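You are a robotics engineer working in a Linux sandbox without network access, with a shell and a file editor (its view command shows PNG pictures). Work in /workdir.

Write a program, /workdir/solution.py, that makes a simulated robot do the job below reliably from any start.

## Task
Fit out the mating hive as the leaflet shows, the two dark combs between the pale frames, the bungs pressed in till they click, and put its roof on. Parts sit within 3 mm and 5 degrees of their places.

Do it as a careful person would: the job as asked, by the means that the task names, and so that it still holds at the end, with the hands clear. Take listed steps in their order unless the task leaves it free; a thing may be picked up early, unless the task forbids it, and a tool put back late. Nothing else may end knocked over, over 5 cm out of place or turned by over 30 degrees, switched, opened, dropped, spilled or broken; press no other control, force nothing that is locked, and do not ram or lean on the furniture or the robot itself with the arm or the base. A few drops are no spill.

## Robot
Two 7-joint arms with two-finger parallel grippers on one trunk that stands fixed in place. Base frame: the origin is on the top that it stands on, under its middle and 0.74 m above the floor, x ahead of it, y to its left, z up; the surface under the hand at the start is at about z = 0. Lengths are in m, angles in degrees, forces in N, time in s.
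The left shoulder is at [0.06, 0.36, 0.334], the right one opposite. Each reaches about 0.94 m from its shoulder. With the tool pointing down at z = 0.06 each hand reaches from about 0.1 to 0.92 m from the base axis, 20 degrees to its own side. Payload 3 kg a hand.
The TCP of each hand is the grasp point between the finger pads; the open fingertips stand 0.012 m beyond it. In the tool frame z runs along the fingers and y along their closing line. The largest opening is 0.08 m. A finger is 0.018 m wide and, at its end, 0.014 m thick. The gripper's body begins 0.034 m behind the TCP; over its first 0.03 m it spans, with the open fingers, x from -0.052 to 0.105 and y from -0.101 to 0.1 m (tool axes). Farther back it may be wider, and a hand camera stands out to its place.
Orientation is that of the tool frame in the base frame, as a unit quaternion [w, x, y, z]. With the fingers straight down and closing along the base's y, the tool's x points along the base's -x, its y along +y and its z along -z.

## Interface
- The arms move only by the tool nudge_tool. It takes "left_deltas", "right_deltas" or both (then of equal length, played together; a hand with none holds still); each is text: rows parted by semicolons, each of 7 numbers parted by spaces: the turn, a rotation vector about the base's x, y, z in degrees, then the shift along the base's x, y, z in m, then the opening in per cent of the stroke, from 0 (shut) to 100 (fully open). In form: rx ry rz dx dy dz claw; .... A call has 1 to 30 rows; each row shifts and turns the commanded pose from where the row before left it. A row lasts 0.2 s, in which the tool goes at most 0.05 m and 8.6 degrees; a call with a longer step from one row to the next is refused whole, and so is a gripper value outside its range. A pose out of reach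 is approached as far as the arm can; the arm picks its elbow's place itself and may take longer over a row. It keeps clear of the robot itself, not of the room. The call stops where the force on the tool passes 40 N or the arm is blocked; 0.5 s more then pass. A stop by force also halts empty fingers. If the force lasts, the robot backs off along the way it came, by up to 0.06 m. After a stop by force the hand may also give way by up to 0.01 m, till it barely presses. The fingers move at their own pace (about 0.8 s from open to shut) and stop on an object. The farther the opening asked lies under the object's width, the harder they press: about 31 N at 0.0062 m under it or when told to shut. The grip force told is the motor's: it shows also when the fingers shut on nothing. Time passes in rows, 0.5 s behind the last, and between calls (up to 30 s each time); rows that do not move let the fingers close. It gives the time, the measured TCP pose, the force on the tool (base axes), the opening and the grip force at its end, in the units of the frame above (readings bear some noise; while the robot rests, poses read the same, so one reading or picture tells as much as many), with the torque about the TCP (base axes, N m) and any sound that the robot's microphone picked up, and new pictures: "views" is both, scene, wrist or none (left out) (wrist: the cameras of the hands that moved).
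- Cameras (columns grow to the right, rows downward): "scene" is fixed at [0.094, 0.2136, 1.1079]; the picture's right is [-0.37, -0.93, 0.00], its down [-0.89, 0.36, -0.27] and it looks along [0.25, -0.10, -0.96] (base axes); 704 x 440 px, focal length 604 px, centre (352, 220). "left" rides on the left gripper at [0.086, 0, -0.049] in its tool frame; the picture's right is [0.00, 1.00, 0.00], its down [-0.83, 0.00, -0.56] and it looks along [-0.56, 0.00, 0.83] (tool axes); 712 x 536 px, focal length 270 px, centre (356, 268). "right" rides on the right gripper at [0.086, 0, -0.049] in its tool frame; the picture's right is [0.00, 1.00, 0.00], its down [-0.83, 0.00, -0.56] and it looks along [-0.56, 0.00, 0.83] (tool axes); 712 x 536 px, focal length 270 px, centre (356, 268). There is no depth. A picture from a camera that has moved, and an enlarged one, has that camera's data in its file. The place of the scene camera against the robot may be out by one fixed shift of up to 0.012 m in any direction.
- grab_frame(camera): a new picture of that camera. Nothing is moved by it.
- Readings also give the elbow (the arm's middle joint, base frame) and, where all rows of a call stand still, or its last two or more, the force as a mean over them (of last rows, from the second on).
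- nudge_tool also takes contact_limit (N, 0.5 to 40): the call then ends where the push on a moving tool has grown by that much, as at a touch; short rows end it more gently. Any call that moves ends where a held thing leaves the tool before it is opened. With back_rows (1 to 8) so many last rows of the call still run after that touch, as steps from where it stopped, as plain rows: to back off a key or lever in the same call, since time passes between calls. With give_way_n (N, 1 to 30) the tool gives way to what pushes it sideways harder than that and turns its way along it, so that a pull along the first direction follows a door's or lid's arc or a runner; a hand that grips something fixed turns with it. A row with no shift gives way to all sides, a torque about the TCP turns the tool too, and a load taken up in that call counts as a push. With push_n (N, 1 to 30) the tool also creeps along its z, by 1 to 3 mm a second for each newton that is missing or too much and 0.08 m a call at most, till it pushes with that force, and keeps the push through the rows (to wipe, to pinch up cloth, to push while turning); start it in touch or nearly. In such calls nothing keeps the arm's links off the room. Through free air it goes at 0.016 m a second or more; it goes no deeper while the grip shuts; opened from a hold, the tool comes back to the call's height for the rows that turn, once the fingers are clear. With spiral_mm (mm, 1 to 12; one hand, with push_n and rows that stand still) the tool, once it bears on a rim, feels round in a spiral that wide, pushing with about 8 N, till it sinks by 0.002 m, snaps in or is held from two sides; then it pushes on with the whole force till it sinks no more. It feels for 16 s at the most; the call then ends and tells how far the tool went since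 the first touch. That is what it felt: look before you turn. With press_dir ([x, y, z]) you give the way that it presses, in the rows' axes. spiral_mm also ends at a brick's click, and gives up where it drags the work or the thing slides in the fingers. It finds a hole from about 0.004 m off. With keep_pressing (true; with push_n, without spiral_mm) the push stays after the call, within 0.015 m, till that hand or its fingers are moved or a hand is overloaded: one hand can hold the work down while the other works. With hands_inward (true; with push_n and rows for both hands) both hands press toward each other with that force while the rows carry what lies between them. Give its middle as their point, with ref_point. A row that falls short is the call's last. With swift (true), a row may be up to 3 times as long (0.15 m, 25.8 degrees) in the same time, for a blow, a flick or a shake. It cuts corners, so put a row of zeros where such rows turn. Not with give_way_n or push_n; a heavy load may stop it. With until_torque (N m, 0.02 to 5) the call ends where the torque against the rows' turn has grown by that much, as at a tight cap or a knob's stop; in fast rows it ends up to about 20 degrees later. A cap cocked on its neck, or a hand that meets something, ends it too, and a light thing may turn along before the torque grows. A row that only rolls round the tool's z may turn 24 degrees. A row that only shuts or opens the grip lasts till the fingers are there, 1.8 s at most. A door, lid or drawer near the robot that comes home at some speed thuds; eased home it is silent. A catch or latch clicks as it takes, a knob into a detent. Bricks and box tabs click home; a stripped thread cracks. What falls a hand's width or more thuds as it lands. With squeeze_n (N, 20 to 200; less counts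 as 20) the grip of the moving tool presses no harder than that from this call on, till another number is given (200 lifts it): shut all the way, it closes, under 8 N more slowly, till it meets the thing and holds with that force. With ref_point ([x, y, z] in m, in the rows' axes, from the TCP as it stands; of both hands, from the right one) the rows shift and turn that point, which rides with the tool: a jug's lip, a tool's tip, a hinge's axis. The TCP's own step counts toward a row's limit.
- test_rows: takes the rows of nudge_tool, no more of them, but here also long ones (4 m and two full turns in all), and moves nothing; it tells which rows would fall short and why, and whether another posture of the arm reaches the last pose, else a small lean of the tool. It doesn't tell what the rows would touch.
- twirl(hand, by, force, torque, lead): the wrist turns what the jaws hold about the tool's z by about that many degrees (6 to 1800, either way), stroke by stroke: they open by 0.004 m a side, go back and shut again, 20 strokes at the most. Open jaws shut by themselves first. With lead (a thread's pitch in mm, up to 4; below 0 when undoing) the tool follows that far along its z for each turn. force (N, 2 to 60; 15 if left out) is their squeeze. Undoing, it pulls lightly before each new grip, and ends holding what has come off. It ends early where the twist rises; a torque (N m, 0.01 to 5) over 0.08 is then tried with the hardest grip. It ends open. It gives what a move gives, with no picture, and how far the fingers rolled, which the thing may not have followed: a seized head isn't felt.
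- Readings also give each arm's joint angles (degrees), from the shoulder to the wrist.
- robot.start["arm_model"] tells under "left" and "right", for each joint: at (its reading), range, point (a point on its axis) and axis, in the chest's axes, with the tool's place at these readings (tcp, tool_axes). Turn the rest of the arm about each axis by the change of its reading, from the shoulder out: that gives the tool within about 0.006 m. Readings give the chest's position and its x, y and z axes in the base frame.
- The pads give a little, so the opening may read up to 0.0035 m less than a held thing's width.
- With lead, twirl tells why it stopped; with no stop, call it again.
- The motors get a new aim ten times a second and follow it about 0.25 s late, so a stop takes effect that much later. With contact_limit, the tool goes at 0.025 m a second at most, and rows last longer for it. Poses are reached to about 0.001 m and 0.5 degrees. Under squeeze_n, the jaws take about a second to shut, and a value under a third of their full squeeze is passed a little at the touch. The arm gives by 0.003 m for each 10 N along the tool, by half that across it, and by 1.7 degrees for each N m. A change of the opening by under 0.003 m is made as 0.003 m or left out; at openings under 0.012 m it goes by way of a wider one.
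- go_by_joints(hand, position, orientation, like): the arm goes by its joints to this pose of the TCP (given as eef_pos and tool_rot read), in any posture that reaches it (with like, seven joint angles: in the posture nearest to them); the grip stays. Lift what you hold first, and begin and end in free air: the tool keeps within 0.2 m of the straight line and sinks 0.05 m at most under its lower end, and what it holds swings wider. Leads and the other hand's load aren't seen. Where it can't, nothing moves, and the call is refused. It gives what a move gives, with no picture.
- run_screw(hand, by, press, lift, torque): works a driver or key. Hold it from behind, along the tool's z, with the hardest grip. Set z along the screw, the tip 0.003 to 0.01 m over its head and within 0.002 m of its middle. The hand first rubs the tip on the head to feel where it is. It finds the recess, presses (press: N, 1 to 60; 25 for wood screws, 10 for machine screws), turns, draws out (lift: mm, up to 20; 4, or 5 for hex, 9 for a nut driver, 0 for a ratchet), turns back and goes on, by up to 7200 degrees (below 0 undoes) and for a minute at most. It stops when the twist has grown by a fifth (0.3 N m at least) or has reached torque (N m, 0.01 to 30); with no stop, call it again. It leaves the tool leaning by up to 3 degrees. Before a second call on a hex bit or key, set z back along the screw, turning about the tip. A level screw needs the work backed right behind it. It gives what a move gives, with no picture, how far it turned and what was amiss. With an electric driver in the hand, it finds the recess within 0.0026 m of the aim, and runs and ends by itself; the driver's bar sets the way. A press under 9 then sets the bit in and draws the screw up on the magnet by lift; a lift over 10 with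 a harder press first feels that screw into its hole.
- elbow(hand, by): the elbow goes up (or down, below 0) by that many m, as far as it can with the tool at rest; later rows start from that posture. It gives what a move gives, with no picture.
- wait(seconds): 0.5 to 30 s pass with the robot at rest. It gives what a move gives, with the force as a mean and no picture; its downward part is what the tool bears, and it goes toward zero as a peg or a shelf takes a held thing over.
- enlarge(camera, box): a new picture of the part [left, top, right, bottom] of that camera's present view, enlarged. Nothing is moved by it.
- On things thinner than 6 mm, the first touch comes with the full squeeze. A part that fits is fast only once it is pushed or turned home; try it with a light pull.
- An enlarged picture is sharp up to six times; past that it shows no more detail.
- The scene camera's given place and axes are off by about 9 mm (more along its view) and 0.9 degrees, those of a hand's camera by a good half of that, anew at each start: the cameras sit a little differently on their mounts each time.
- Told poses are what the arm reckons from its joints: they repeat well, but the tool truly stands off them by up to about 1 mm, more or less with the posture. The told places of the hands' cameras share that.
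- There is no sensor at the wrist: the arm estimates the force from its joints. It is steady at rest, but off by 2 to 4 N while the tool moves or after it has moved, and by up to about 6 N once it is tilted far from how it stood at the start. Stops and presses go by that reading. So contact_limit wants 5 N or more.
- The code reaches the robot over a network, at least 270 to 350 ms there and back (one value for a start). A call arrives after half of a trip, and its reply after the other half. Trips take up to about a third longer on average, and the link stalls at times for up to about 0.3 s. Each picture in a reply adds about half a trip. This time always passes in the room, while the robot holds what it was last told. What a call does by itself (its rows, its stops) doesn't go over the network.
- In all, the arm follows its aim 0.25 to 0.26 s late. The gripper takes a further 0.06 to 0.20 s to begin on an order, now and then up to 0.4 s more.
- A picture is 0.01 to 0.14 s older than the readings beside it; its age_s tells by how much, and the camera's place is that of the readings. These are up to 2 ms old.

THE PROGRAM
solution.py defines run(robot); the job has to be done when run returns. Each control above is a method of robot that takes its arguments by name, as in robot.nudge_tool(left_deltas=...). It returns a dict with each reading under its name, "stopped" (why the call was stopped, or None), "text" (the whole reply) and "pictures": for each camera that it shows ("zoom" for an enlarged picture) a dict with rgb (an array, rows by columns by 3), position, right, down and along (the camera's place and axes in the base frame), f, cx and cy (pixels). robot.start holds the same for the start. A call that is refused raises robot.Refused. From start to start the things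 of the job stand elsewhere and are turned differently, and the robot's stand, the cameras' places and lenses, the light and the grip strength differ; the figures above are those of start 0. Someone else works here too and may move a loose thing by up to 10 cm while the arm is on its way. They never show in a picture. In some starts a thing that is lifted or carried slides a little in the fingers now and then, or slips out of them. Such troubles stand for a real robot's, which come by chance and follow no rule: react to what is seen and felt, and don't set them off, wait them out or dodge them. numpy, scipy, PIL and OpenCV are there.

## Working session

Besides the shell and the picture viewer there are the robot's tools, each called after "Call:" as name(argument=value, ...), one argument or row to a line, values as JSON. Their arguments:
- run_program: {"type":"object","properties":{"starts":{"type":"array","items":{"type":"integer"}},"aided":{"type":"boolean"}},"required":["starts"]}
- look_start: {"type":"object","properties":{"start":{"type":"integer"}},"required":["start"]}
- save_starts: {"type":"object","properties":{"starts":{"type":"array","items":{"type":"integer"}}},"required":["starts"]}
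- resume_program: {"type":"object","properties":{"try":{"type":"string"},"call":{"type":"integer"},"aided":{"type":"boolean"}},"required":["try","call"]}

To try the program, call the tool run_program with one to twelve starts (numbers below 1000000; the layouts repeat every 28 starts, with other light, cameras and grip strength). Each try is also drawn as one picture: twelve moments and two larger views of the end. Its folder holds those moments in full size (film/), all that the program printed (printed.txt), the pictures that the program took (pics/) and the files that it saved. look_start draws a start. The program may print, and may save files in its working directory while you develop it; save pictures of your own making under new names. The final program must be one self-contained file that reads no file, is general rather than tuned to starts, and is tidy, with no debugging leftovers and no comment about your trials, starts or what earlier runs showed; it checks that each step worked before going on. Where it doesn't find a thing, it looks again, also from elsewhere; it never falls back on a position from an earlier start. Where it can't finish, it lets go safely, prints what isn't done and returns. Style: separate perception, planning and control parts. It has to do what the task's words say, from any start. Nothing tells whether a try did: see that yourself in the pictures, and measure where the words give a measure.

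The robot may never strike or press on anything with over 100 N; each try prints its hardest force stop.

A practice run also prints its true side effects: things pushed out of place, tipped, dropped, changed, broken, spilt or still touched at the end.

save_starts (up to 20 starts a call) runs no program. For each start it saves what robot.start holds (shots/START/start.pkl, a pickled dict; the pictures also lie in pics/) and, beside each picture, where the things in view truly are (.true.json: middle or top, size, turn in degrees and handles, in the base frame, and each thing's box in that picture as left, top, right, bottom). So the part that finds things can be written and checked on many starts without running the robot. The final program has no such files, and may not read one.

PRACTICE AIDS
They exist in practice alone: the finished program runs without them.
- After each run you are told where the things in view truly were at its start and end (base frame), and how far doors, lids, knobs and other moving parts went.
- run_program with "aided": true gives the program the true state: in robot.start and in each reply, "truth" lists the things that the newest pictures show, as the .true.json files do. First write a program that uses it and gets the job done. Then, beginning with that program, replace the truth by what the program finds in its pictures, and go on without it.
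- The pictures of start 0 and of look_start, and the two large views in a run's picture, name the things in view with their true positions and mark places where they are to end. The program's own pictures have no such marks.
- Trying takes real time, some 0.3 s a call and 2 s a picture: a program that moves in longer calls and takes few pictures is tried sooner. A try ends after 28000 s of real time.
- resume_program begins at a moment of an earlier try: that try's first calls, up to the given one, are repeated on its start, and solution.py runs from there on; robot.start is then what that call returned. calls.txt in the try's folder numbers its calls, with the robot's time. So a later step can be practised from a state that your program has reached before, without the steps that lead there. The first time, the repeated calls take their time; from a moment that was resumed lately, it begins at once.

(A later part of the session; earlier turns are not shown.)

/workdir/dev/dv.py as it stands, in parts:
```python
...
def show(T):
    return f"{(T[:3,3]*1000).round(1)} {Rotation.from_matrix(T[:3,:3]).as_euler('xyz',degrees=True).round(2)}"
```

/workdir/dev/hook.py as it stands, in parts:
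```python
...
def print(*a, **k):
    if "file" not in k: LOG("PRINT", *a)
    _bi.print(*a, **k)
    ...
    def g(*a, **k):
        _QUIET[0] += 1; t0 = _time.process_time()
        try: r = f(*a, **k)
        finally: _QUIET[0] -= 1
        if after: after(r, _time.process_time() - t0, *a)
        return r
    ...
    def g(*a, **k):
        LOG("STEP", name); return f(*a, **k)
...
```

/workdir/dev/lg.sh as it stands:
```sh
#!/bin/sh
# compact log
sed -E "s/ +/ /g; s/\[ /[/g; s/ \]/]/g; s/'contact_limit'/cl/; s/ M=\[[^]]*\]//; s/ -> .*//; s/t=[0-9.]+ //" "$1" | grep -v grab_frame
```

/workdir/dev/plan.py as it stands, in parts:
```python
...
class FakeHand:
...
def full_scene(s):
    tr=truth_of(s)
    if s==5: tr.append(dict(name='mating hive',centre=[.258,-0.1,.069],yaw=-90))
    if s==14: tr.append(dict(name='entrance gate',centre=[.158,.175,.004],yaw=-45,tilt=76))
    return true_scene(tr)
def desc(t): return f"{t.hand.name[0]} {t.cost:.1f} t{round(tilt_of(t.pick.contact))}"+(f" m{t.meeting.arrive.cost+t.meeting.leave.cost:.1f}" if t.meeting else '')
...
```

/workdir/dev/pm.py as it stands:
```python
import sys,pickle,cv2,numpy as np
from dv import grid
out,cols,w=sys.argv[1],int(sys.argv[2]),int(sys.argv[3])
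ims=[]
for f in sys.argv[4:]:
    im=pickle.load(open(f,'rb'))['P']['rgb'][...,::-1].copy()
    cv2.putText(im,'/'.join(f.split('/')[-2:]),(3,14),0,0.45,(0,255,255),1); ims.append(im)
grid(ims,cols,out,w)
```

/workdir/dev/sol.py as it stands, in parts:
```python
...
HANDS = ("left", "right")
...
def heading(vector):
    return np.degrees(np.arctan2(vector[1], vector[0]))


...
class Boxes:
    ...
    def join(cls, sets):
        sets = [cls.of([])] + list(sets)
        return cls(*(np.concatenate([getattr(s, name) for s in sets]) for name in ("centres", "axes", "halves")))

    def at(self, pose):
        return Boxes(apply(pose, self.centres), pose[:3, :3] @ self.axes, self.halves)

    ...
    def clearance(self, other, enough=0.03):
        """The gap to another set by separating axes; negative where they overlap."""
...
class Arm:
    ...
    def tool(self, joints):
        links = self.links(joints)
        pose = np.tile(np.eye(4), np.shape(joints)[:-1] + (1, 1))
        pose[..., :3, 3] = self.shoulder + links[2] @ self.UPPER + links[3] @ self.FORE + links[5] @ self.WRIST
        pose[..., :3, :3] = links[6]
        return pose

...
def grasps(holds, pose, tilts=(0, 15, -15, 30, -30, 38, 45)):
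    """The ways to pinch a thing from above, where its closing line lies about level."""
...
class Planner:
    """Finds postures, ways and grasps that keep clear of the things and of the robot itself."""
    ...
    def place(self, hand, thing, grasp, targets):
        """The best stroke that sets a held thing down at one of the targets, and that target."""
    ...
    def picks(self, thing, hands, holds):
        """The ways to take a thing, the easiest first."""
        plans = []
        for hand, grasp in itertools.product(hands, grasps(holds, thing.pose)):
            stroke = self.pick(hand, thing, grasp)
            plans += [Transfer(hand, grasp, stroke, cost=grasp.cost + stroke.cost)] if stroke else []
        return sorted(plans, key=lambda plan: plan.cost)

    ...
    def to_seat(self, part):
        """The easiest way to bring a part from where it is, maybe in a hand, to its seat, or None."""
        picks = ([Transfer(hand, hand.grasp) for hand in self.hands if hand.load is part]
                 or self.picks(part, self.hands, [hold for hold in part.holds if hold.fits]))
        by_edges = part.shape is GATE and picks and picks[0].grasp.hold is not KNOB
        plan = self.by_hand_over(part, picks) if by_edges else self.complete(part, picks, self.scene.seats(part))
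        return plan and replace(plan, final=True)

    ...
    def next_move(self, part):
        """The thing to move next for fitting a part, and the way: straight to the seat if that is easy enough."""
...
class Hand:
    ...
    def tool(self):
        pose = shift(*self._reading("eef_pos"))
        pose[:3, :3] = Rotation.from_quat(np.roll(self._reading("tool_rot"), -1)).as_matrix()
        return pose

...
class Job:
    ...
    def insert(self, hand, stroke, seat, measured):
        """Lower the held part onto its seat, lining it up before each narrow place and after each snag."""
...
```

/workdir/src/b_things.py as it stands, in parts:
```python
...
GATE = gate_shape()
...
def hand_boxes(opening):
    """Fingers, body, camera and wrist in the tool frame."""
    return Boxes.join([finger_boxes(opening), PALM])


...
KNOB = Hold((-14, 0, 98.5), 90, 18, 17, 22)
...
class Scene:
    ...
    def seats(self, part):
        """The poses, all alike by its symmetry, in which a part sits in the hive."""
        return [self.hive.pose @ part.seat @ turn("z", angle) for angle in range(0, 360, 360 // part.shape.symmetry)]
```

```bash
cd /workdir && sh dev/lg.sh runs/019_start33/log.txt | cut -c1-220 | awk '/==== gate/,0' | head -60; echo ------; sh dev/lg.sh runs/019_start44/log.txt | cut -c1-220 | awk '/==== gate/,0' | head -60
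```

```text
==== gate (after call 22)
PLAN fit gate right cost 1.9 tilt -8 [(0, 0, 65), 90, 60, 12, 20] 2.2s
STEP take
#23 nudge r n=1 p=[537.9 -249.1 361.7] F=[-0.9 2.4 -0.2] w=80.0 
#24 go_by r n=1 p=[486.6 10.6 270.2] F=[0.8 -1. 1.] w=80.0 
 fit GATE s=3 sup=0.97 n=106 d=[0.05 -0.31 0.11] r=[-0.07 0. -0.02]
#26 nudge r n=7 p=[487.3 9.9 63.3] F=[-0.8 0.7 1.4] w=80.0 
 fit GATE s=3 sup=1.00 n=106 d=[0.69 0.46 -0.08] r=[0.12 -0. 0.06]
#28 nudge r n=12 {cl: 6.0} p=[488.2 10.4 18.6] F=[-1.5 0.3 2.] w=80.0 
#29 nudge r n=1 p=[488.1 10.3 18.6] F=[-1.4 0.3 2.2] w=59.2 
#30 nudge r n=4 p=[487.9 10.1 48.6] F=[-0.5 0.7 -1.3] w=59.2 
#31 nudge r n=8 p=[487.8 10. 270.2] F=[-0.8 0.3 -1.] w=59.2 
STEP hand_over
#32 nudge l n=1 p=[379.7 360. 414.1] F=[-1.2 0.2 0.7] w=39.9 
#33 go_by r n=1 p=[522.7 -10.3 345.7] F=[-1.4 1. 1.2] w=59.2 
 fit GATE s=2 sup=0.93 n=115 d=[0.13 1.13 0.61] r=[-0.13 -0.06 -0.09]
#35 go_by l n=1 p=[570. 71.2 405.3] F=[0.3 -1.2 1.3] w=39.9 
#36 nudge l n=1 p=[562.6 58.6 393.7] F=[0.7 0.5 1.5] w=39.9 
 fit GATE s=2 sup=0.90 n=154 d=[-0.11 -0.64 -0.09] r=[-0.13 -0.34 0.01]
#38 nudge l n=2 p=[550.6 37.8 374.9] F=[-0.3 -1.7 1.5] w=39.9 
 fit GATE s=2 sup=0.77 n=141 d=[-0.72 -0.07 1.43] r=[0.17 1.04 0.47]
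 fit GATE s=4 sup=0.77 n=142 d=[-0.81 -0.06 1.35] r=[0.22 1.22 0.62]
#40 nudge l n=8 {cl: 6.0} p=[538.6 17.5 358.4] F=[-2.3 -0.5 1.5] w=39.9 
#41 nudge l n=1 p=[538.7 17.4 358.3] F=[-1. -1.6 1.5] w=17.4 
#42 nudge r n=1 p=[522.9 -10.1 345.8] F=[-1.5 1.1 1.7] w=80.0 
#43 nudge r n=4 p=[515.8 -23.5 371.6] F=[0. 0.9 0.5] w=80.0 
#44 nudge r n=2 p=[502.3 -45.9 414.7] F=[-0.5 1.2 1.3] w=80.0 
STEP insert
#45 go_by r n=1 p=[379.5 -541.4 414.2] F=[-0.4 1.6 -0.7] w=80.0 
#46 go_by l n=1 p=[176.2 -100.2 269.5] F=[-1.3 0.6 0.6] w=17.4 
 fit GATE s=2 sup=0.86 n=130 d=[-1.79 -0.27 1.65] r=[-0.15 0.78 -0.15]
 fit HIVE s=1.5 sup=0.96 n=495 d=[-0.08 0.71 0.34] r=[0.04 -0.11 -0.1]
#48 nudge l n=1 p=[177.1 -99.6 269.5] F=[-1. 1. 0.7] w=17.4 
#49 nudge l n=7 p=[175.8 -103.2 207.8] F=[-1.6 -1.3 -0.1] w=0.0 stopped in row 7 (left hand): the force on the tool passed its limit at 40 N (the readings are from after the stop) 
PRINT gate: the gate slipped out of the left hand
#50 nudge l n=4 p=[175.6 -103.3 239.2] F=[0.6 -0.8 1.1] w=0.0 
#51 nudge l n=2 p=[176. -103.2 269.4] F=[0. 1.4 0.5] w=0.0 
#52 go_by l n=1 p=[392.2 72.7 359.6] F=[0.6 -0.1 -0.8] w=0.0 
 best GATE sup=0.46 col=0.45 n=78 [639.8 161.9 1.9] [-0.02 -75.9 -146.07] 0.3s
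#54 go_by l n=1 p=[380. 360.6 414.] F=[-0.4 -0.8 0.2] w=0.0 
#55 go_by r n=1 p=[376.8 -290. 360.] F=[-0.4 0. 0.1] w=80.0 
 best GATE sup=0.34 col=0.45 n=115 [689. 194.2 1.9] [0.02 -75.9 -150.62] 0.6s
#57 go_by r n=1 p=[379.6 -541.9 414.7] F=[-0.6 0.7 0.] w=80.0 
#58 go_by l n=1 p=[271.9 258.3 360.7] F=[0.4 1.7 -2.] w=0.0 
 best GATE sup=0.58 col=0.54 n=67 [407.4 344.9 2.] [0.05 -75.89 -167.99] 1.1s
#60 go_by l n=1 p=[379.5 360.4 414.2] F=[-0.8 -1.4 -0.8] w=0.0 
#61 go_by r n=1 p=[259.8 -472. 361.4] F=[-0.1 0.8 1.5] w=80.0 
 best GATE sup=0.58 col=0.54 n=67 [407.4 344.9 2.] [0.05 -75.89 -167.99] 1.5s
#63 go_by r n=1 p=[379.9 -540.9 414.6] F=[-2. 0. -0.9] w=80.0 
#64 go_by l n=1 p=[401.3 357.9 456.2] F=[-0.7 0.3 -0.4] w=0.0 
 best GATE sup=0.28 col=0.58 n=167 [687.8 476. 1.9] [0.05 -75.9 -166.36] 2.9s
#66 go_by l n=1 p=[380. 360. 413.6] F=[-1.2 0.5 0.6] w=0.0 
#67 go_by r n=1 p=[427.4 -540.4 360.3] F=[-1.1 0.6 0.4] w=80.0 
 best GATE sup=0.28 col=0.58 n=167 [687.8 476. 1.9] [0.05 -75.9 -166.36] 3.5s
#69 go_by r n=1 p=[474.1 -146.5 457.] F=[-2.2 -0.2 -0.9] w=80.0 
 best GATE sup=0.25 col=0.54 n=293 [699.8 219.2 1.9] [-0. -75.9 167.01] 2.6s
PRINT gate: the gate isn't found
#71 go_by r n=1 p=[380.2 -543. 413.4] F=[-2. 0.5 0.1] w=80.0 
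#72 go_by l n=1 p=[392.5 144.5 358.7] F=[-0.8 -0.3 -0.5] w=0.0 
 best GATE sup=0.41 col=0.49 n=124 [410.2 23.1 1.9] [-0.01 -75.9 122.32] 0.5s
------
==== gate (after call 22)
PLAN relay feeder left cost 0.7 tilt -0 [(0, 0, 105), 0, 12, 20, 20] 5.2s
STEP take
#23 nudge l n=1 p=[380.5 452.7 413.9] F=[-0.2 0.1 -1.3] w=31.9 
#24 go_by r n=1 p=[380.4 -447.2 413.9] F=[1.2 0.4 -0.4] w=80.0 
#25 go_by l n=1 p=[548.2 -37.6 269.6] F=[-0.5 -0.4 -1.2] w=31.9 
 fit FEEDER s=3 sup=1.00 n=298 d=[-0.71 0.86 -0.37] r=[0.29 -0. 0.08]
#27 nudge l n=5 p=[547.4 -38.5 142.8] F=[0.4 -0.5 0.9] w=31.9 
 fit FEEDER s=3 sup=0.95 n=272 d=[0.11 -0.09 0.17] r=[0.28 -0.03 -0.04]
#29 nudge l n=12 {cl: 6.0} p=[547.9 -37.3 96.3] F=[0.4 -1.1 -1.1] w=31.9 
#30 nudge l n=1 p=[547.8 -37.3 96.5] F=[0.1 -1.1 -1.] w=12.0 
#31 nudge l n=4 p=[547.5 -37.2 125.9] F=[-0.4 0.1 -2.] w=12.0 
#32 nudge l n=5 p=[547.8 -37.1 270.4] F=[-0.9 -0.6 -3.2] w=12.0 
STEP set_down
#33 go_by l n=1 p=[598.6 62.4 320.7] F=[-0.4 -0.5 -2.5] w=12.0 
#34 go_by l n=1 p=[600.2 601.2 269.7] F=[-0.4 -0.7 -2.] w=12.0 
 fit FEEDER s=2 sup=0.88 n=256 d=[-0.23 1.29 0.57] r=[0.02 0.01 0.29]
#36 nudge l n=1 p=[599.2 601.9 268.2] F=[-0.2 -0.8 -2.5] w=12.0 
#37 nudge l n=16 {cl: 6.0} p=[599.7 602.1 109.9] F=[-0.2 0.6 -2.8] w=12.0 
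#38 nudge l n=10 {cl: 6.0} p=[600.1 602.1 96.4] F=[-0.9 0.1 -1.8] w=12.0 stopped in row 10 (left hand): TOUCH 
#39 nudge l n=1 p=[599.6 601.8 96.3] F=[-0.5 0. -1.3] w=32.0 
#40 nudge l n=4 p=[599.2 601.7 126.3] F=[-1.1 -1.1 -1.2] w=32.0 
#41 nudge l n=5 p=[599.1 601.6 269.6] F=[-0.8 0. -1.5] w=32.0 
 fit FEEDER s=3 sup=1.00 n=298 d=[1.27 -0.22 -0.76] r=[-0.05 0.07 0.08]
PLAN slide gate left cost 1.2 d=[-0. -73.1 16.77] r=[0. 0. 0.] 3.4s
STEP slide
#43 nudge l n=1 p=[599.2 601.6 269.2] F=[-0.8 -0.1 -1.1] w=60.0 
#44 go_by l n=1 p=[469.5 -17.9 136.5] F=[0. -0.2 -1.2] w=60.0 
 fit GATE s=3 sup=0.78 n=179 d=[0.04 -0.25 -1.2] r=[-0.11 -0.01 0.06]
 best GATE sup=0.34 col=0.42 n=173 [447.6 -61.3 2.1] [-10.58 89.97 58.94] 0.2s
PRINT gate: the gate is not where it was
#46 nudge l n=1 p=[469.7 -17.6 136.3] F=[-0.1 -0.1 -1.3] w=60.0 
#47 nudge l n=1 p=[469.7 -17.6 136.3] F=[0. -0.1 -1.3] w=60.0 
#48 go_by l n=1 p=[555.3 204.3 456.2] F=[-0.4 0.3 -0.4] w=60.0 
 best GATE sup=0.82 col=0.58 n=209 [456.6 -67.6 2.] [25.42 89.98 102.] 0.3s
PLAN slide gate left cost 1.4 d=[-0. -72.95 17.4] r=[0. 0. 0.] 3.7s
STEP slide
#50 nudge l n=1 p=[556.2 203. 456.1] F=[-0.4 0.5 0.] w=60.0 
#51 go_by l n=1 p=[468.7 -19.4 135.2] F=[-0.5 0.4 0.3] w=60.0 
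 fit GATE s=3 sup=0.74 n=179 d=[-0.35 -0.79 0.66] r=[-0.52 -0. 0.07]
 best GATE sup=0.29 col=0.46 n=179 [475.8 -65.7 1.9] [-104.74 90. -15.15] 0.2s
PRINT gate: the gate is not where it was
#53 nudge l n=1 p=[468.7 -19.3 135.1] F=[-0.5 0.2 0.3] w=60.0 
#54 nudge l n=1 p=[468.7 -19.3 135.1] F=[-0.5 0.2 0.2] w=60.0 
#55 go_by l n=1 p=[555.5 203.2 456.4] F=[-0.8 -0.5 -0.6] w=60.0 
 best GATE sup=0.86 col=0.60 n=209 [457.1 -67.6 2.1] [43.3 89.98 119.93] 0.3s
PLAN slide gate left cost 1.3 d=[-0.01 -72.97 17.35] r=[0. 0. 0.] 3.9s
STEP slide
#57 nudge l n=1 p=[555.5 203.2 456.4] F=[-0.9 -0.6 -0.6] w=60.0 
#58 go_by l n=1 p=[468.7 -18.5 134.9] F=[-0.5 -0.8 -0.3] w=60.0 
 fit GATE s=3 sup=0.73 n=179 d=[-0.39 -0.58 0.79] r=[-0.48 -0. 0.07]
 best GATE sup=0.28 col=0.44 n=181 [434.4 -52.9 2.2] [-24.5 89.97 34.65] 0.2s
PRINT gate: the gate is not where it was
#60 nudge l n=1 p=[468.6 -18.5 135.] F=[-0.6 -0.9 -0.2] w=60.0 
#61 nudge l n=1 p=[468.6 -18.5 135.] F=[-0.5 -0.7 -0.1] w=60.0 
#62 go_by l n=1 p=[555.4 203.8 456.2] F=[-0.2 0.3 -1.] w=60.0 
 best GATE sup=0.90 col=0.60 n=209 [456.9 -67.4 2.] [32.39 89.98 109.16] 0.3s
PLAN slide gate left cost 1.4 d=[-0.01 -73.01 17.17] r=[0. 0. 0.] 3.9s
STEP slide
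#64 nudge l n=1 p=[555.4 203.8 456.2] F=[-0.3 0.2 -1.3] w=60.0 
```

```bash
cd /workdir && ls -la --time-style=full-iso runs/019_start28/ runs/019_start28/* | head -30; cat runs/019_start28/printed.txt | head; ps aux | head -20; cd dev; python3 pm.py /tmp/m.jpg 2 1400 ../runs/019_start29/v026.pkl ../runs/019_start29/v030.pkl ../runs/019_start44/v045.pkl ../runs/019_start33/v047.pkl
```

```text
-rw-r--r-- 1 agent agent    3600 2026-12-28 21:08:30.747827913 +0000 runs/019_start28/log.txt
-rw-r--r-- 1 agent agent     651 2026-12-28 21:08:30.747827913 +0000 runs/019_start28/printed.txt
-rw-r--r-- 1 agent agent  103417 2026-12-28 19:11:21.148311686 +0000 runs/019_start28/solution.py
-rw-r--r-- 1 agent agent    6277 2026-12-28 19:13:13.992844189 +0000 runs/019_start28/state00.pkl
-rw-r--r-- 1 agent agent 1154523 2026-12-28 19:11:27.090986097 +0000 runs/019_start28/v002.pkl
-rw-r--r-- 1 agent agent 1154523 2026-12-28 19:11:32.671531902 +0000 runs/019_start28/v004.pkl
-rw-r--r-- 1 agent agent 1154682 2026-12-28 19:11:43.146612760 +0000 runs/019_start28/v007.pkl
-rw-r--r-- 1 agent agent 1154682 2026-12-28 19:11:47.379018658 +0000 runs/019_start28/v009.pkl
-rw-r--r-- 1 agent agent 1154682 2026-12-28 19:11:53.739198687 +0000 runs/019_start28/v011.pkl
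-rw-r--r-- 1 agent agent 1154682 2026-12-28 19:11:59.302113556 +0000 runs/019_start28/v013.pkl
-rw-r--r-- 1 agent agent 1154682 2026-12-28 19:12:11.074083156 +0000 runs/019_start28/v016.pkl
-rw-r--r-- 1 agent agent 1154682 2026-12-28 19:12:17.507531937 +0000 runs/019_start28/v018.pkl
-rw-r--r-- 1 agent agent 1154682 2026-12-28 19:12:25.199008989 +0000 runs/019_start28/v020.pkl
-rw-r--r-- 1 agent agent 1154682 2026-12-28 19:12:31.903534400 +0000 runs/019_start28/v022.pkl

runs/019_start28/:
total 11416
drwxr-xr-x  4 agent agent    4096 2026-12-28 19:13:13.987536175 +0000 .
drwxr-xr-x 40 agent agent    4096 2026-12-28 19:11:21.807531444 +0000 ..
drwxr-xr-x  2 agent agent    4096 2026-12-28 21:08:30.799827915 +0000 .link
-rw-r--r--  1 agent agent    3600 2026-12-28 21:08:30.747827913 +0000 log.txt
drwxr-xr-x  2 agent agent    4096 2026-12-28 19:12:31.832715763 +0000 pics
-rw-r--r--  1 agent agent     651 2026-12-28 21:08:30.747827913 +0000 printed.txt
-rw-r--r--  1 agent agent  103417 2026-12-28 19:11:21.148311686 +0000 solution.py
-rw-r--r--  1 agent agent    6277 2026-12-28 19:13:13.992844189 +0000 state00.pkl
-rw-r--r--  1 agent agent 1154523 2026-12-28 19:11:27.090986097 +0000 v002.pkl
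-rw-r--r--  1 agent agent 1154523 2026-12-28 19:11:32.671531902 +0000 v004.pkl
-rw-r--r--  1 agent agent 1154682 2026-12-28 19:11:43.146612760 +0000 v007.pkl
-rw-r--r--  1 agent agent 1154682 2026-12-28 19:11:47.379018658 +0000 v009.pkl
-rw-r--r--  1 agent agent 1154682 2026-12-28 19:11:53.739198687 +0000 v011.pkl
gate: there is no way to take the gate to its seat
gate: there is no way to take the gate to its seat
gate: there is no way to take the gate to its seat
gate: there is no way to take the gate to its seat
gate: there is no way to take the gate to its seat
gate: there is no way to take the gate to its seat
gate: there is no way to take the gate to its seat
gate: there is no way to take the gate to its seat
gate: there is no way to take the gate to its seat
gate: there is no way to take the gate to its seat
USER       PID %CPU %MEM    VSZ   RSS TTY      STAT START   TIME COMMAND
root         1  0.2  0.3  65680 13336 ?        S<Ll 15:42   0:46 /process_api --firecracker-init --addr 0.0.0.0:2024 --max-ws-buffer-size 32768 --block-local-connections --log-vsock-port 5002 --control-vsock-port 5001 --listen-vsock-port 2024 --tcp-readiness-only --auth-required
root         2  0.0  0.0      0     0 ?        S    15:42   0:00 [kthreadd]
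root         3  0.0  0.0      0     0 ?        S    15:42   0:00 [pool_workqueue_release]
root         4  0.0  0.0      0     0 ?        I<   15:42   0:00 [kworker/R-rcu_gp]
root         5  0.0  0.0      0     0 ?        I<   15:42   0:00 [kworker/R-sync_wq]
root         6  0.0  0.0      0     0 ?        I<   15:42   0:00 [kworker/R-kvfree_rcu_reclaim]
root         7  0.0  0.0      0     0 ?        I<   15:42   0:00 [kworker/R-slub_flushwq]
root         8  0.0  0.0      0     0 ?        I<   15:42   0:00 [kworker/R-netns]
root        10  0.0  0.0      0     0 ?        I<   15:42   0:00 [kworker/0:0H-kblockd]
root        13  0.0  0.0      0     0 ?        I<   15:42   0:00 [kworker/R-mm_percpu_wq]
root        14  0.0  0.0      0     0 ?        S    15:42   0:00 [ksoftirqd/0]
root        15  0.0  0.0      0     0 ?        I    15:42   0:01 [rcu_preempt]
root        16  0.0  0.0      0     0 ?        S    15:42   0:00 [rcu_exp_par_gp_kthread_worker/0]
root        17  0.0  0.0      0     0 ?        S    15:42   0:00 [rcu_exp_gp_kthread_worker]
root        18  0.0  0.0      0     0 ?        S    15:42   0:00 [migration/0]
root        19  0.0  0.0      0     0 ?        I<   15:42   0:00 [kworker/R-vmap_drain]
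root        20  0.0  0.0      0     0 ?        I<   15:42   0:00 [kworker/R-vmap_drain_helpers]
root        21  0.0  0.0      0     0 ?        S    15:42   0:00 [cpuhp/0]
root        22  0.0  0.0      0     0 ?        S    15:42   0:00 [cpuhp/1]
```

View /tmp/m.jpg

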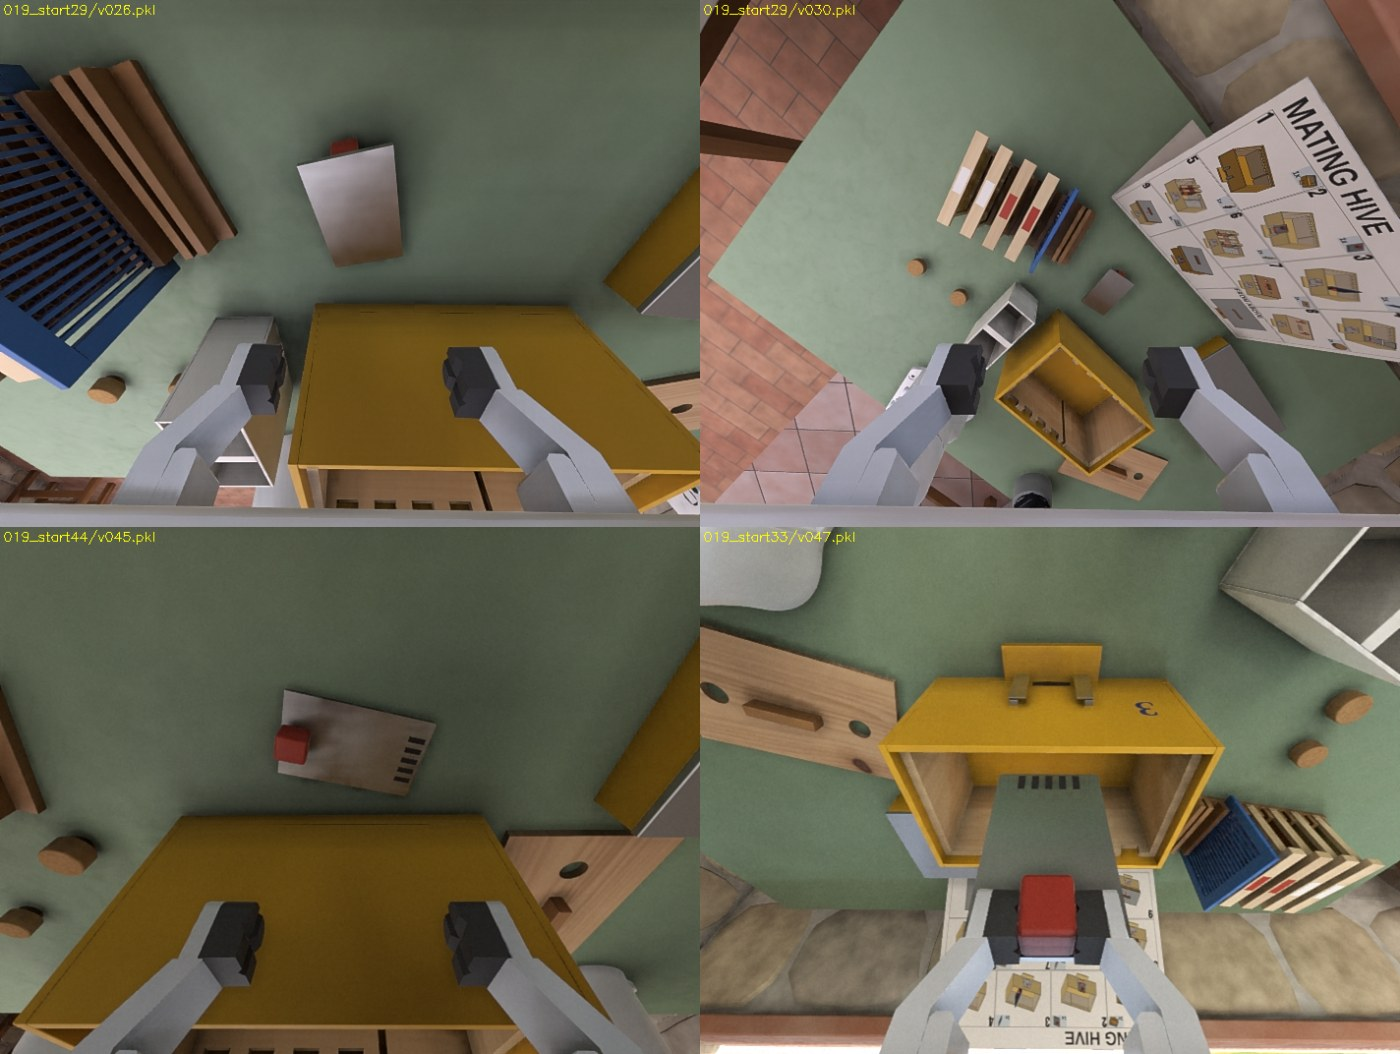

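View /workdir/runs/019_start33/film.png

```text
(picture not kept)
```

```bash
cd /workdir
cd dev; cat why.py top.py | head -60; sed -n 70,110p ../src/e_arm.py; python3 top.py 0 1 5 2>&1 | tail -3
```

```text
from plan import *
def why(P,hand,contact,rise,opening,obst,rest):
    poses=[contact]+line(contact,raised(contact,rise),step=.025)
    f=finger_boxes(opening).along(poses).clearance(obst); p=PALM.along(poses).clearance(obst)
    s=f'f{f*1e3:.0f} p{p*1e3:.0f}'
    if f<0 or p<.002: return s+' X'
    J=hand.arm.postures(contact)
    if not len(J): return s+' noIK'
    J=J[np.argsort(hand.arm.strain(J))][:200:4]
    paths=hand.arm.follow(J,poses); st=hand.arm.strain(paths).max(1); o=np.argsort(st)
    rooms=np.array([P.arm_clearance(hand,paths[i],hand_boxes(opening),obst,rest) for i in o[:25]])
    ok=np.nonzero(rooms>.008)[0]; k=ok[0] if len(ok) else rooms.argmax()
    return s+f' best {st[o[0]]:.1f}/r{rooms[0]*1e3:.0f}; st{st[o[k]]:.1f} r{rooms[k]*1e3:.0f} q{paths[o[k],0].round().astype(int).tolist()}'
if __name__=='__main__':
    s=int(sys.argv[1]); name=sys.argv[2]; hs=sys.argv[3]
    sc=full_scene(s); hands=[FakeHand(h) for h in HANDS]; P=Planner(sc,hands)
    for p in sc.parts:
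        if p.name.startswith(name): break
        p.pose=sc.seats(p)[0]
    for h in hands:
        if h.name[0] not in hs: continue
        R=list(P.rests(P.other(h))); rest=R[0]; ob=sc.obstacles([p])
        if len(sys.argv)>4:
            for i,r in enumerate(R):
              for g in grasps([KNOB],sc.seats(p)[0],(0,-8,8)):
                c=sc.seats(p)[0]@g.tool; print(h.name,i,'cam',g.tool[0,0].round(),round(tilt_of(c)),why(P,h,c,.07,.02,ob,r))
            continue
        for g in grasps(p.holds[:1],p.pose,(0,15,-15,30,-30,45,-45)):
            c=p.pose@g.tool; w=why(P,h,c,.27-c[2,3],g.opening,ob,rest)
            print(h.name[0],f'yaw{heading(-c[:,0]):.0f} t{tilt_of(c):.0f} PICK',w)
            if 'X' in w or 'noIK' in w: continue
            for T in sc.seats(p): c=T@g.tool; print('       place',why(P,h,c,.27-c[2,3],g.hold.width*MM,ob,rest))
from plan import *
def plan_image(sc,title,extra=(),k=520,x0=.0,x1=.85,half=.55):
    hy=sc.hive.pose[1,3]; W,H=int(2*half*k),int((x1-x0)*k); im=np.full((H,W,3),255,np.uint8)
    def px(p): return np.stack([(hy+half-p[:,1])*k,(x1-p[:,0])*k],1).astype(np.int32)
    for t in sc.known():
        cv2.polylines(im,[cv2.convexHull(px(t.boxes.corners()))],True,(0,0,0) if t.name!='gate' else (0,0,255),1,cv2.LINE_AA)
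        if t.name=='gate': cv2.circle(im,tuple(px(apply(t.pose,[[-.012,0,.088]]))[0].tolist()),4,(0,0,255),-1)
    for y in (.36,-.36): cv2.circle(im,tuple(px(np.array([[.06,y,0]]))[0].tolist()),int(.07*k),(150,150,150),2)
    cv2.circle(im,tuple(px(np.array([[.0,0,0]]))[0].tolist()),int(.06*k),(50,50,50),2)
    for b in extra: cv2.polylines(im,[cv2.convexHull(px(b.corners()))],True,(255,0,0),1,cv2.LINE_AA)
    cv2.putText(im,title,(5,20),0,.6,(0,120,0),2); cv2.rectangle(im,(0,0),(W-1,H-1),(0,0,0))
    return im
if __name__=='__main__':
    ims=[]
    for s in map(int,sys.argv[1:]):
        sc=full_scene(s); hands=[FakeHand(h) for h in HANDS]; P=Planner(sc,hands); g=sc.parts[0]; f=sc.parts[2]
        fp=f.pose; f.pose=None; pk=[P.picks(g,[h]) for h in hands]; f.pose=fp
        ims.append(plan_image(sc,f"{s} "+' '.join(f'{p[0].cost:.1f}' if p else '-' for p in pk),[Boxes.of([(-33,33,-105,105,-60,-34)]).at(p[0].pick.contact) for p in pk if p]))
    grid(ims,3,'/workdir/dev/a.jpg',1650)
        hand = tool[:3, :3] @ about("z", -roll)
        back = (self.shoulder - tool[:3, 3]) @ hand + self.WRIST
        upper, fore = np.linalg.norm(self.UPPER), np.linalg.norm(self.FORE)
        straight = np.arctan2(self.UPPER[0], self.UPPER[2]) - np.arctan2(self.FORE[0], self.FORE[2])
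        with np.errstate(invalid="ignore", divide="ignore"):
            bend = straight + np.arccos(((back ** 2).sum(1) - upper ** 2 - fore ** 2) / (2 * upper * fore))
            seen = -(about("y", -bend) @ self.UPPER + self.FORE)
            twist = np.arcsin(-back[:, 1] / seen[:, 0])
        twist[len(self.ROLLS):] = np.pi - twist[len(self.ROLLS):]
        nod = np.arctan2(seen[:, 0] * np.cos(twist), seen[:, 2]) - np.arctan2(back[:, 0], back[:, 2])
        top = hand @ about("y", -nod) @ about("z", -twist) @ about("y", -bend)
        lean = np.arccos(np.clip(top[:, 2, 2], -1, 1))
        solutions = [np.stack([np.arctan2(s * top[:, 1, 2], s * top[:, 0, 2]), s * lean,
                               np.arctan2(s * top[:, 2, 1], -s * top[:, 2, 0]), bend, twist, nod, roll], axis=1)
                     for s in (1, -1)]
        joints = np.degrees(np.vstack(solutions)) * self.signs
        middle = self.limits.mean(1)
        joints = middle + wrap(joints - middle)
        return joints[((joints > self.limits[:, 0]) & (joints < self.limits[:, 1])).all(1)]

    def strain(self, joints):
        """How awkward postures are: near a joint's end, the elbow swung or low, the wrist flipped."""
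        room = np.minimum(joints - self.limits[:, 0], self.limits[:, 1] - joints)
        room[..., 3] = np.minimum(2.5 * room[..., 3], 1.5 * (joints[..., 3] - 35))
        links = self.links(joints)
        elbow_height = (links[2] @ self.UPPER)[..., 2]
        return (12 * np.exp(-np.maximum(room, -50) / 8).sum(-1) + 2 * links[3][..., 2, 1] ** 2
                + (joints[..., 2] / 100) ** 2 + (joints[..., 4] / 100) ** 2
                + 30 * np.maximum(0.15 - elbow_height, 0) + np.maximum(20 - joints[..., 5], 0) / 10)

    def easy_postures(self, tool, count=8):
        """The easiest postures for a pose that differ well from each other."""
        joints = self.postures(tool)
        strain = self.strain(joints)
        chosen = []
        for index in np.argsort(strain)[:(strain < self.STRAIN_LIMIT).sum()]:
            if len(chosen) < count and all(np.abs(joints[index] - other).max() > 15 for other in chosen):
                chosen.append(joints[index])
        return np.array(chosen).reshape(-1, 7)


    fp=f.pose; f.pose=None; pk=[P.picks(g,[h]) for h in hands]; f.pose=fp
                                ~~~~~~~^^^^^^^
TypeError: Planner.picks() missing 1 required positional argument: 'holds'
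```

```bash
cd /workdir/dev && python3 - <<'EOF'
s=open('plan.py').read()
a=s.index("if __name__=='__main__':")
s=s[:a]+'''import signal
class Slow(Exception): pass
def _alarm(*a): raise Slow()
def play(sc,limit=40,verbose=4):
    hands=[FakeHand(h) for h in HANDS]; P=Planner(sc,hands); out=[]; signal.signal(signal.SIGALRM,_alarm)
    for p in sc.parts:
        n=p.name.split()[-1][:4]
        for k in range(4 if p.pose is not None else 0):
            t0=time.time(); signal.alarm(limit); keep=[(t,t.pose) for t in sc.things]
            try: thing,t=P.next_move(p)
            except (Slow,Trouble) as e:
                for x,q in keep: x.pose=q
                out.append(f"{n} FAIL({type(e).__name__} {time.time()-t0:.0f}s)"); break
            finally: signal.alarm(0)
            dt=f" [{time.time()-t0:.0f}s]" if time.time()-t0>6 else ""
            if isinstance(t,Slide): out.append(f"{n}: slide {thing.name} {t.hand.name[0]} {t.cost:.1f} {((t.motion@thing.pose-thing.pose)[:2,3]*1e3).round()} {heading(t.motion[:,0]):.0f}{dt}"); thing.pose=t.motion@thing.pose
            elif not t.final: out.append(f"{n}: relay {thing.name} {desc(t)} {t.target[:2,3].round(2)}{dt}"); thing.pose=t.target
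            else:
                if t.cost>verbose or k or dt or p.shape is GATE: out.append(n+' '+desc(t)+dt)
                break
        p.pose=sc.seats(p)[0]; sc.fitted.append(p)
    return ' | '.join(out)
def one(s):
    t0=time.time(); r=play(full_scene(s)); return f"{s} {time.time()-t0:.0f}s {r}"
if __name__=='__main__':
    from multiprocessing import Pool
    for r in Pool(2).imap(one,list(map(int,sys.argv[1:])) or range(28)): print(r,flush=True)
'''
open('plan.py','w').write(s)
s=open('top.py').read()
s=s.replace("P.picks(g,[h])","P.picks(g,[h],g.holds)")
open('top.py','w').write(s)
EOF
export OMP_NUM_THREADS=1 OPENBLAS_NUM_THREADS=1; timeout 560 python3 plan.py
```

```text
0 44s gate FAIL(Slow 40s) | bung l 5.0 t15
1 14s gate: slide gate l 0.9 [ 26. -15.] 0 | gate l 2.6 t0 m1.9 | feed: relay feeder l 6.0 t38 [0.2  0.68] | feed l 3.1 t15
2 7s gate l 3.8 t15 m3.6
3 7s gate r 3.4 t0 m1.9 | boar r 6.2 t38
4 16s gate: slide gate r 2.2 [-30.   0.] 0 | gate l 3.9 t0 m2.3 | feed: relay feeder l 3.2 t15 [0.4  0.46] | feed l 2.5 t0 | boar: slide crown board r 7.2 [  70. -121.] 0 | boar r 3.4 t15
5 13s gate r 2.2 t0 m3.9 | feed: relay feeder l 7.6 t38 [0.4 0.5] | feed l 2.2 t0 | boar: slide crown board r 3.9 [  70. -121.] 0 | boar r 3.3 t30 | roof: slide roof r 0.9 [  0. -75.] 0 | roof r 1.5 t15
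6 45s gate FAIL(Slow 40s)
7 14s gate: slide gate r 1.7 [-30.   0.] 0 | gate r 3.1 t0 m1.9 | feed: relay feeder r 1.8 t15 [ 0.52 -0.24] | feed l 2.5 t0 | boar: slide crown board r 2.2 [ 50. -87.] 0 | boar r 3.0 t30
8 10s gate: slide gate l 2.5 [30.  0.] 0 | gate l 3.3 t15 m3.6 | feed r 4.4 t0 | bung l 4.2 t30 | bung l 6.0 t38
9 48s gate FAIL(Slow 40s) | boar: slide crown board r 2.9 [  -0. -100.] 0 | boar r 5.5 t38 | roof r 4.9 t38
10 12s gate: slide gate r 2.0 [  0. 100.] 0 | gate r 4.0 t0 m1.9 | boar r 5.1 t38 | roof r 4.9 t38
11 11s gate: slide gate l 3.3 [  0. 100.] 0 | gate l 3.6 t15 m3.6
12 8s gate r 3.0 t0 m1.9
13 10s gate r 5.1 t0 m1.8 | feed l 4.8 t-15 | boar: slide crown board r 2.5 [  -0. -140.] 0 | boar r 2.8 t15
14 11s gate r 4.8 t0 m1.2 | feed: relay feeder l 1.8 t0 [0.44 0.51] | feed l 1.6 t0 | boar: slide crown board r 4.1 [  -0. -140.] 0 | boar r 4.3 t38
15 10s gate r 4.5 t0 m1.9 | boar r 5.2 t38 | roof r 4.8 t38
16 18s gate: relay feeder l 0.7 t0 [0.6 0.6] [7s] | gate: slide gate l 1.3 [75.  0.] 0 | gate r 2.2 t0 m3.1 | boar: slide crown board l 0.5 [ 25. -43.] 0 | boar l 0.8 t0 | bung r 4.5 t-15
17 9s gate: slide gate l 1.5 [25. 43.] 0 | gate l 1.6 t0 m1.8
18 46s gate FAIL(Slow 40s) | feed: relay feeder r 2.1 t0 [0.52 0.1 ] | feed r 1.6 t0
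19 24s gate: slide gate r 0.5 [50.  0.] 0 [16s] | gate l 1.9 t0 m3.9
20 6s gate r 2.7 t0 m3.9
21 45s gate FAIL(Slow 40s) | bung r 4.4 t-15
22 15s gate: slide gate l 1.4 [25. 43.] 0 | gate r 5.1 t0 m1.9 | feed l 4.2 t0 | boar: slide crown board r 2.3 [  -0. -100.] 0 | boar r 5.3 t38 | roof r 4.9 t38
23 46s gate FAIL(Slow 40s) | boar r 4.7 t38
24 9s gate r 5.4 t30 m2.6 | boar r 5.5 t38
25 20s gate: relay feeder l 0.8 t0 [0.52 0.16] [10s] | gate: slide gate l 2.4 [-30.   0.] 0 | gate l 2.4 t0 m1.9
26 8s gate r 4.2 t30 m2.6 | boar r 4.2 t38
27 9s gate: slide gate r 3.3 [50. 87.] 0 | gate r 5.6 t15 m2.3 | boar r 6.0 t45 | roof r 4.9 t38
```

```bash
cd /workdir/dev && export OMP_NUM_THREADS=1 OPENBLAS_NUM_THREADS=1; cat > /tmp/t.py <<'EOF'
import sys; sys.path.insert(0,'/workdir/dev')
from plan import *
for s in (1,7,17,0,6):
    sc=full_scene(s); hands=[FakeHand(h) for h in HANDS]; P=Planner(sc,hands); g=sc.gate
    t0=time.time(); pk=P.picks(g,hands,g.holds); t1=time.time()
    print(s,show(g.pose),len(pk),f'{t1-t0:.1f}s',[(desc(p),p.grasp.hold.point[2],round(p.grasp.tool[0,0],1),round(p.grasp.tool[2,0],1)) for p in pk[:6]])
    for taker in hands:
        ends=[(P.place(taker,g,k,sc.seats(g))[0],k) for k in grasps([KNOB],sc.seats(g)[0],tilts=(0,-4,-8)) if k.tool[0,0]<0]
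        print('  ',taker.name,[round(e[0].cost,1) if e[0] else None for e in ends],[round(1e3*hand_boxes(p.grasp.opening).at(p.grasp.tool).clearance(hand_boxes(ends[0][1].opening).at(ends[0][1].tool))) for p in pk if p.hand is not taker][:12])
    t0=time.time(); r=P.to_seat(g); print('  ',r and desc(r),time.time()-t0)
EOF
python3 /tmp/t.py; python3 top.py 0 1 6 7 9 17 18 21 23
```

```text
1 [459.2 276.4   1.6] [   0.  -76. -168.] 48 1.4s [('l 1.6 t0', 65, np.float64(-0.2), np.float64(1.0)), ('l 1.6 t15', 65, np.float64(0.5), np.float64(-0.9)), ('l 1.6 t-15', 50, np.float64(-0.5), np.float64(0.9)), ('l 1.7 t0', 50, np.float64(-0.2), np.float64(1.0)), ('l 1.8 t0', 80, np.float64(-0.2), np.float64(1.0)), ('l 1.8 t15', 80, np.float64(0.5), np.float64(-0.9))]
   left [None, None, None] [-28, -1, -1, -33, -28, -1, -1, -1, -33, -1]
   right [np.float64(2.3), np.float64(2.2), np.float64(2.4)] [-30, -13, -36, -33, -20, -26, -12, -41, -36, -28, -15, -30]
   None 1.43117094039917
7 [299.8 -12.3   1.6] [  0. -76. -26.] 52 1.4s [('r 1.7 t15', 65, np.float64(0.5), np.float64(-0.9)), ('r 2.1 t15', 80, np.float64(0.5), np.float64(-0.9)), ('r 2.2 t15', 50, np.float64(0.5), np.float64(-0.9)), ('r 2.4 t0', 80, np.float64(0.2), np.float64(-1.0)), ('l 2.6 t0', 80, np.float64(0.2), np.float64(-1.0)), ('l 2.7 t0', 80, np.float64(-0.2), np.float64(1.0))]
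   left [np.float64(2.3), np.float64(2.1), np.float64(2.4)] [-13, -26, 0, -12, -20, 3, -13, -30, -30, -15, -26, 0]
   right [None, None, None] [-12, -20, 3, -30, -13, 0, -26, -12, -20, 3, -30, -13]
   None 1.4464585781097412
17 [610.6 388.3   1.6] [  0. -76. 166.] 8 0.9s [('l 3.7 t15', 35, np.float64(0.0), np.float64(1.0)), ('l 4.0 t0', 35, np.float64(-0.2), np.float64(1.0)), ('l 4.0 t15', 50, np.float64(0.0), np.float64(1.0)), ('l 5.0 t15', 35, np.float64(0.0), np.float64(1.0)), ('l 5.3 t0', 35, np.float64(-0.2), np.float64(1.0)), ('l 5.3 t15', 50, np.float64(0.0), np.float64(1.0))]
   left [np.float64(5.5), np.float64(5.8), np.float64(6.8)] []
   right [np.float64(2.2), np.float64(1.7), np.float64(1.4)] [2, -28, -1, 2, -28, -1, 6, 4]
   None 0.9193971157073975
0 [600.1 129.9   1.6] [  0. -76.  91.] 0 0.7s []
   left [np.float64(5.5), np.float64(5.7), np.float64(6.7)] []
   right [np.float64(2.2), np.float64(1.7), np.float64(1.4)] []
   None 0.7265572547912598
6 [ 591.4 -201.2    1.6] [ -0. -76.  94.] 0 0.7s []
   left [np.float64(2.3), np.float64(2.1), np.float64(2.4)] []
   right [None, None, None] []
   None 0.6937606334686279
```

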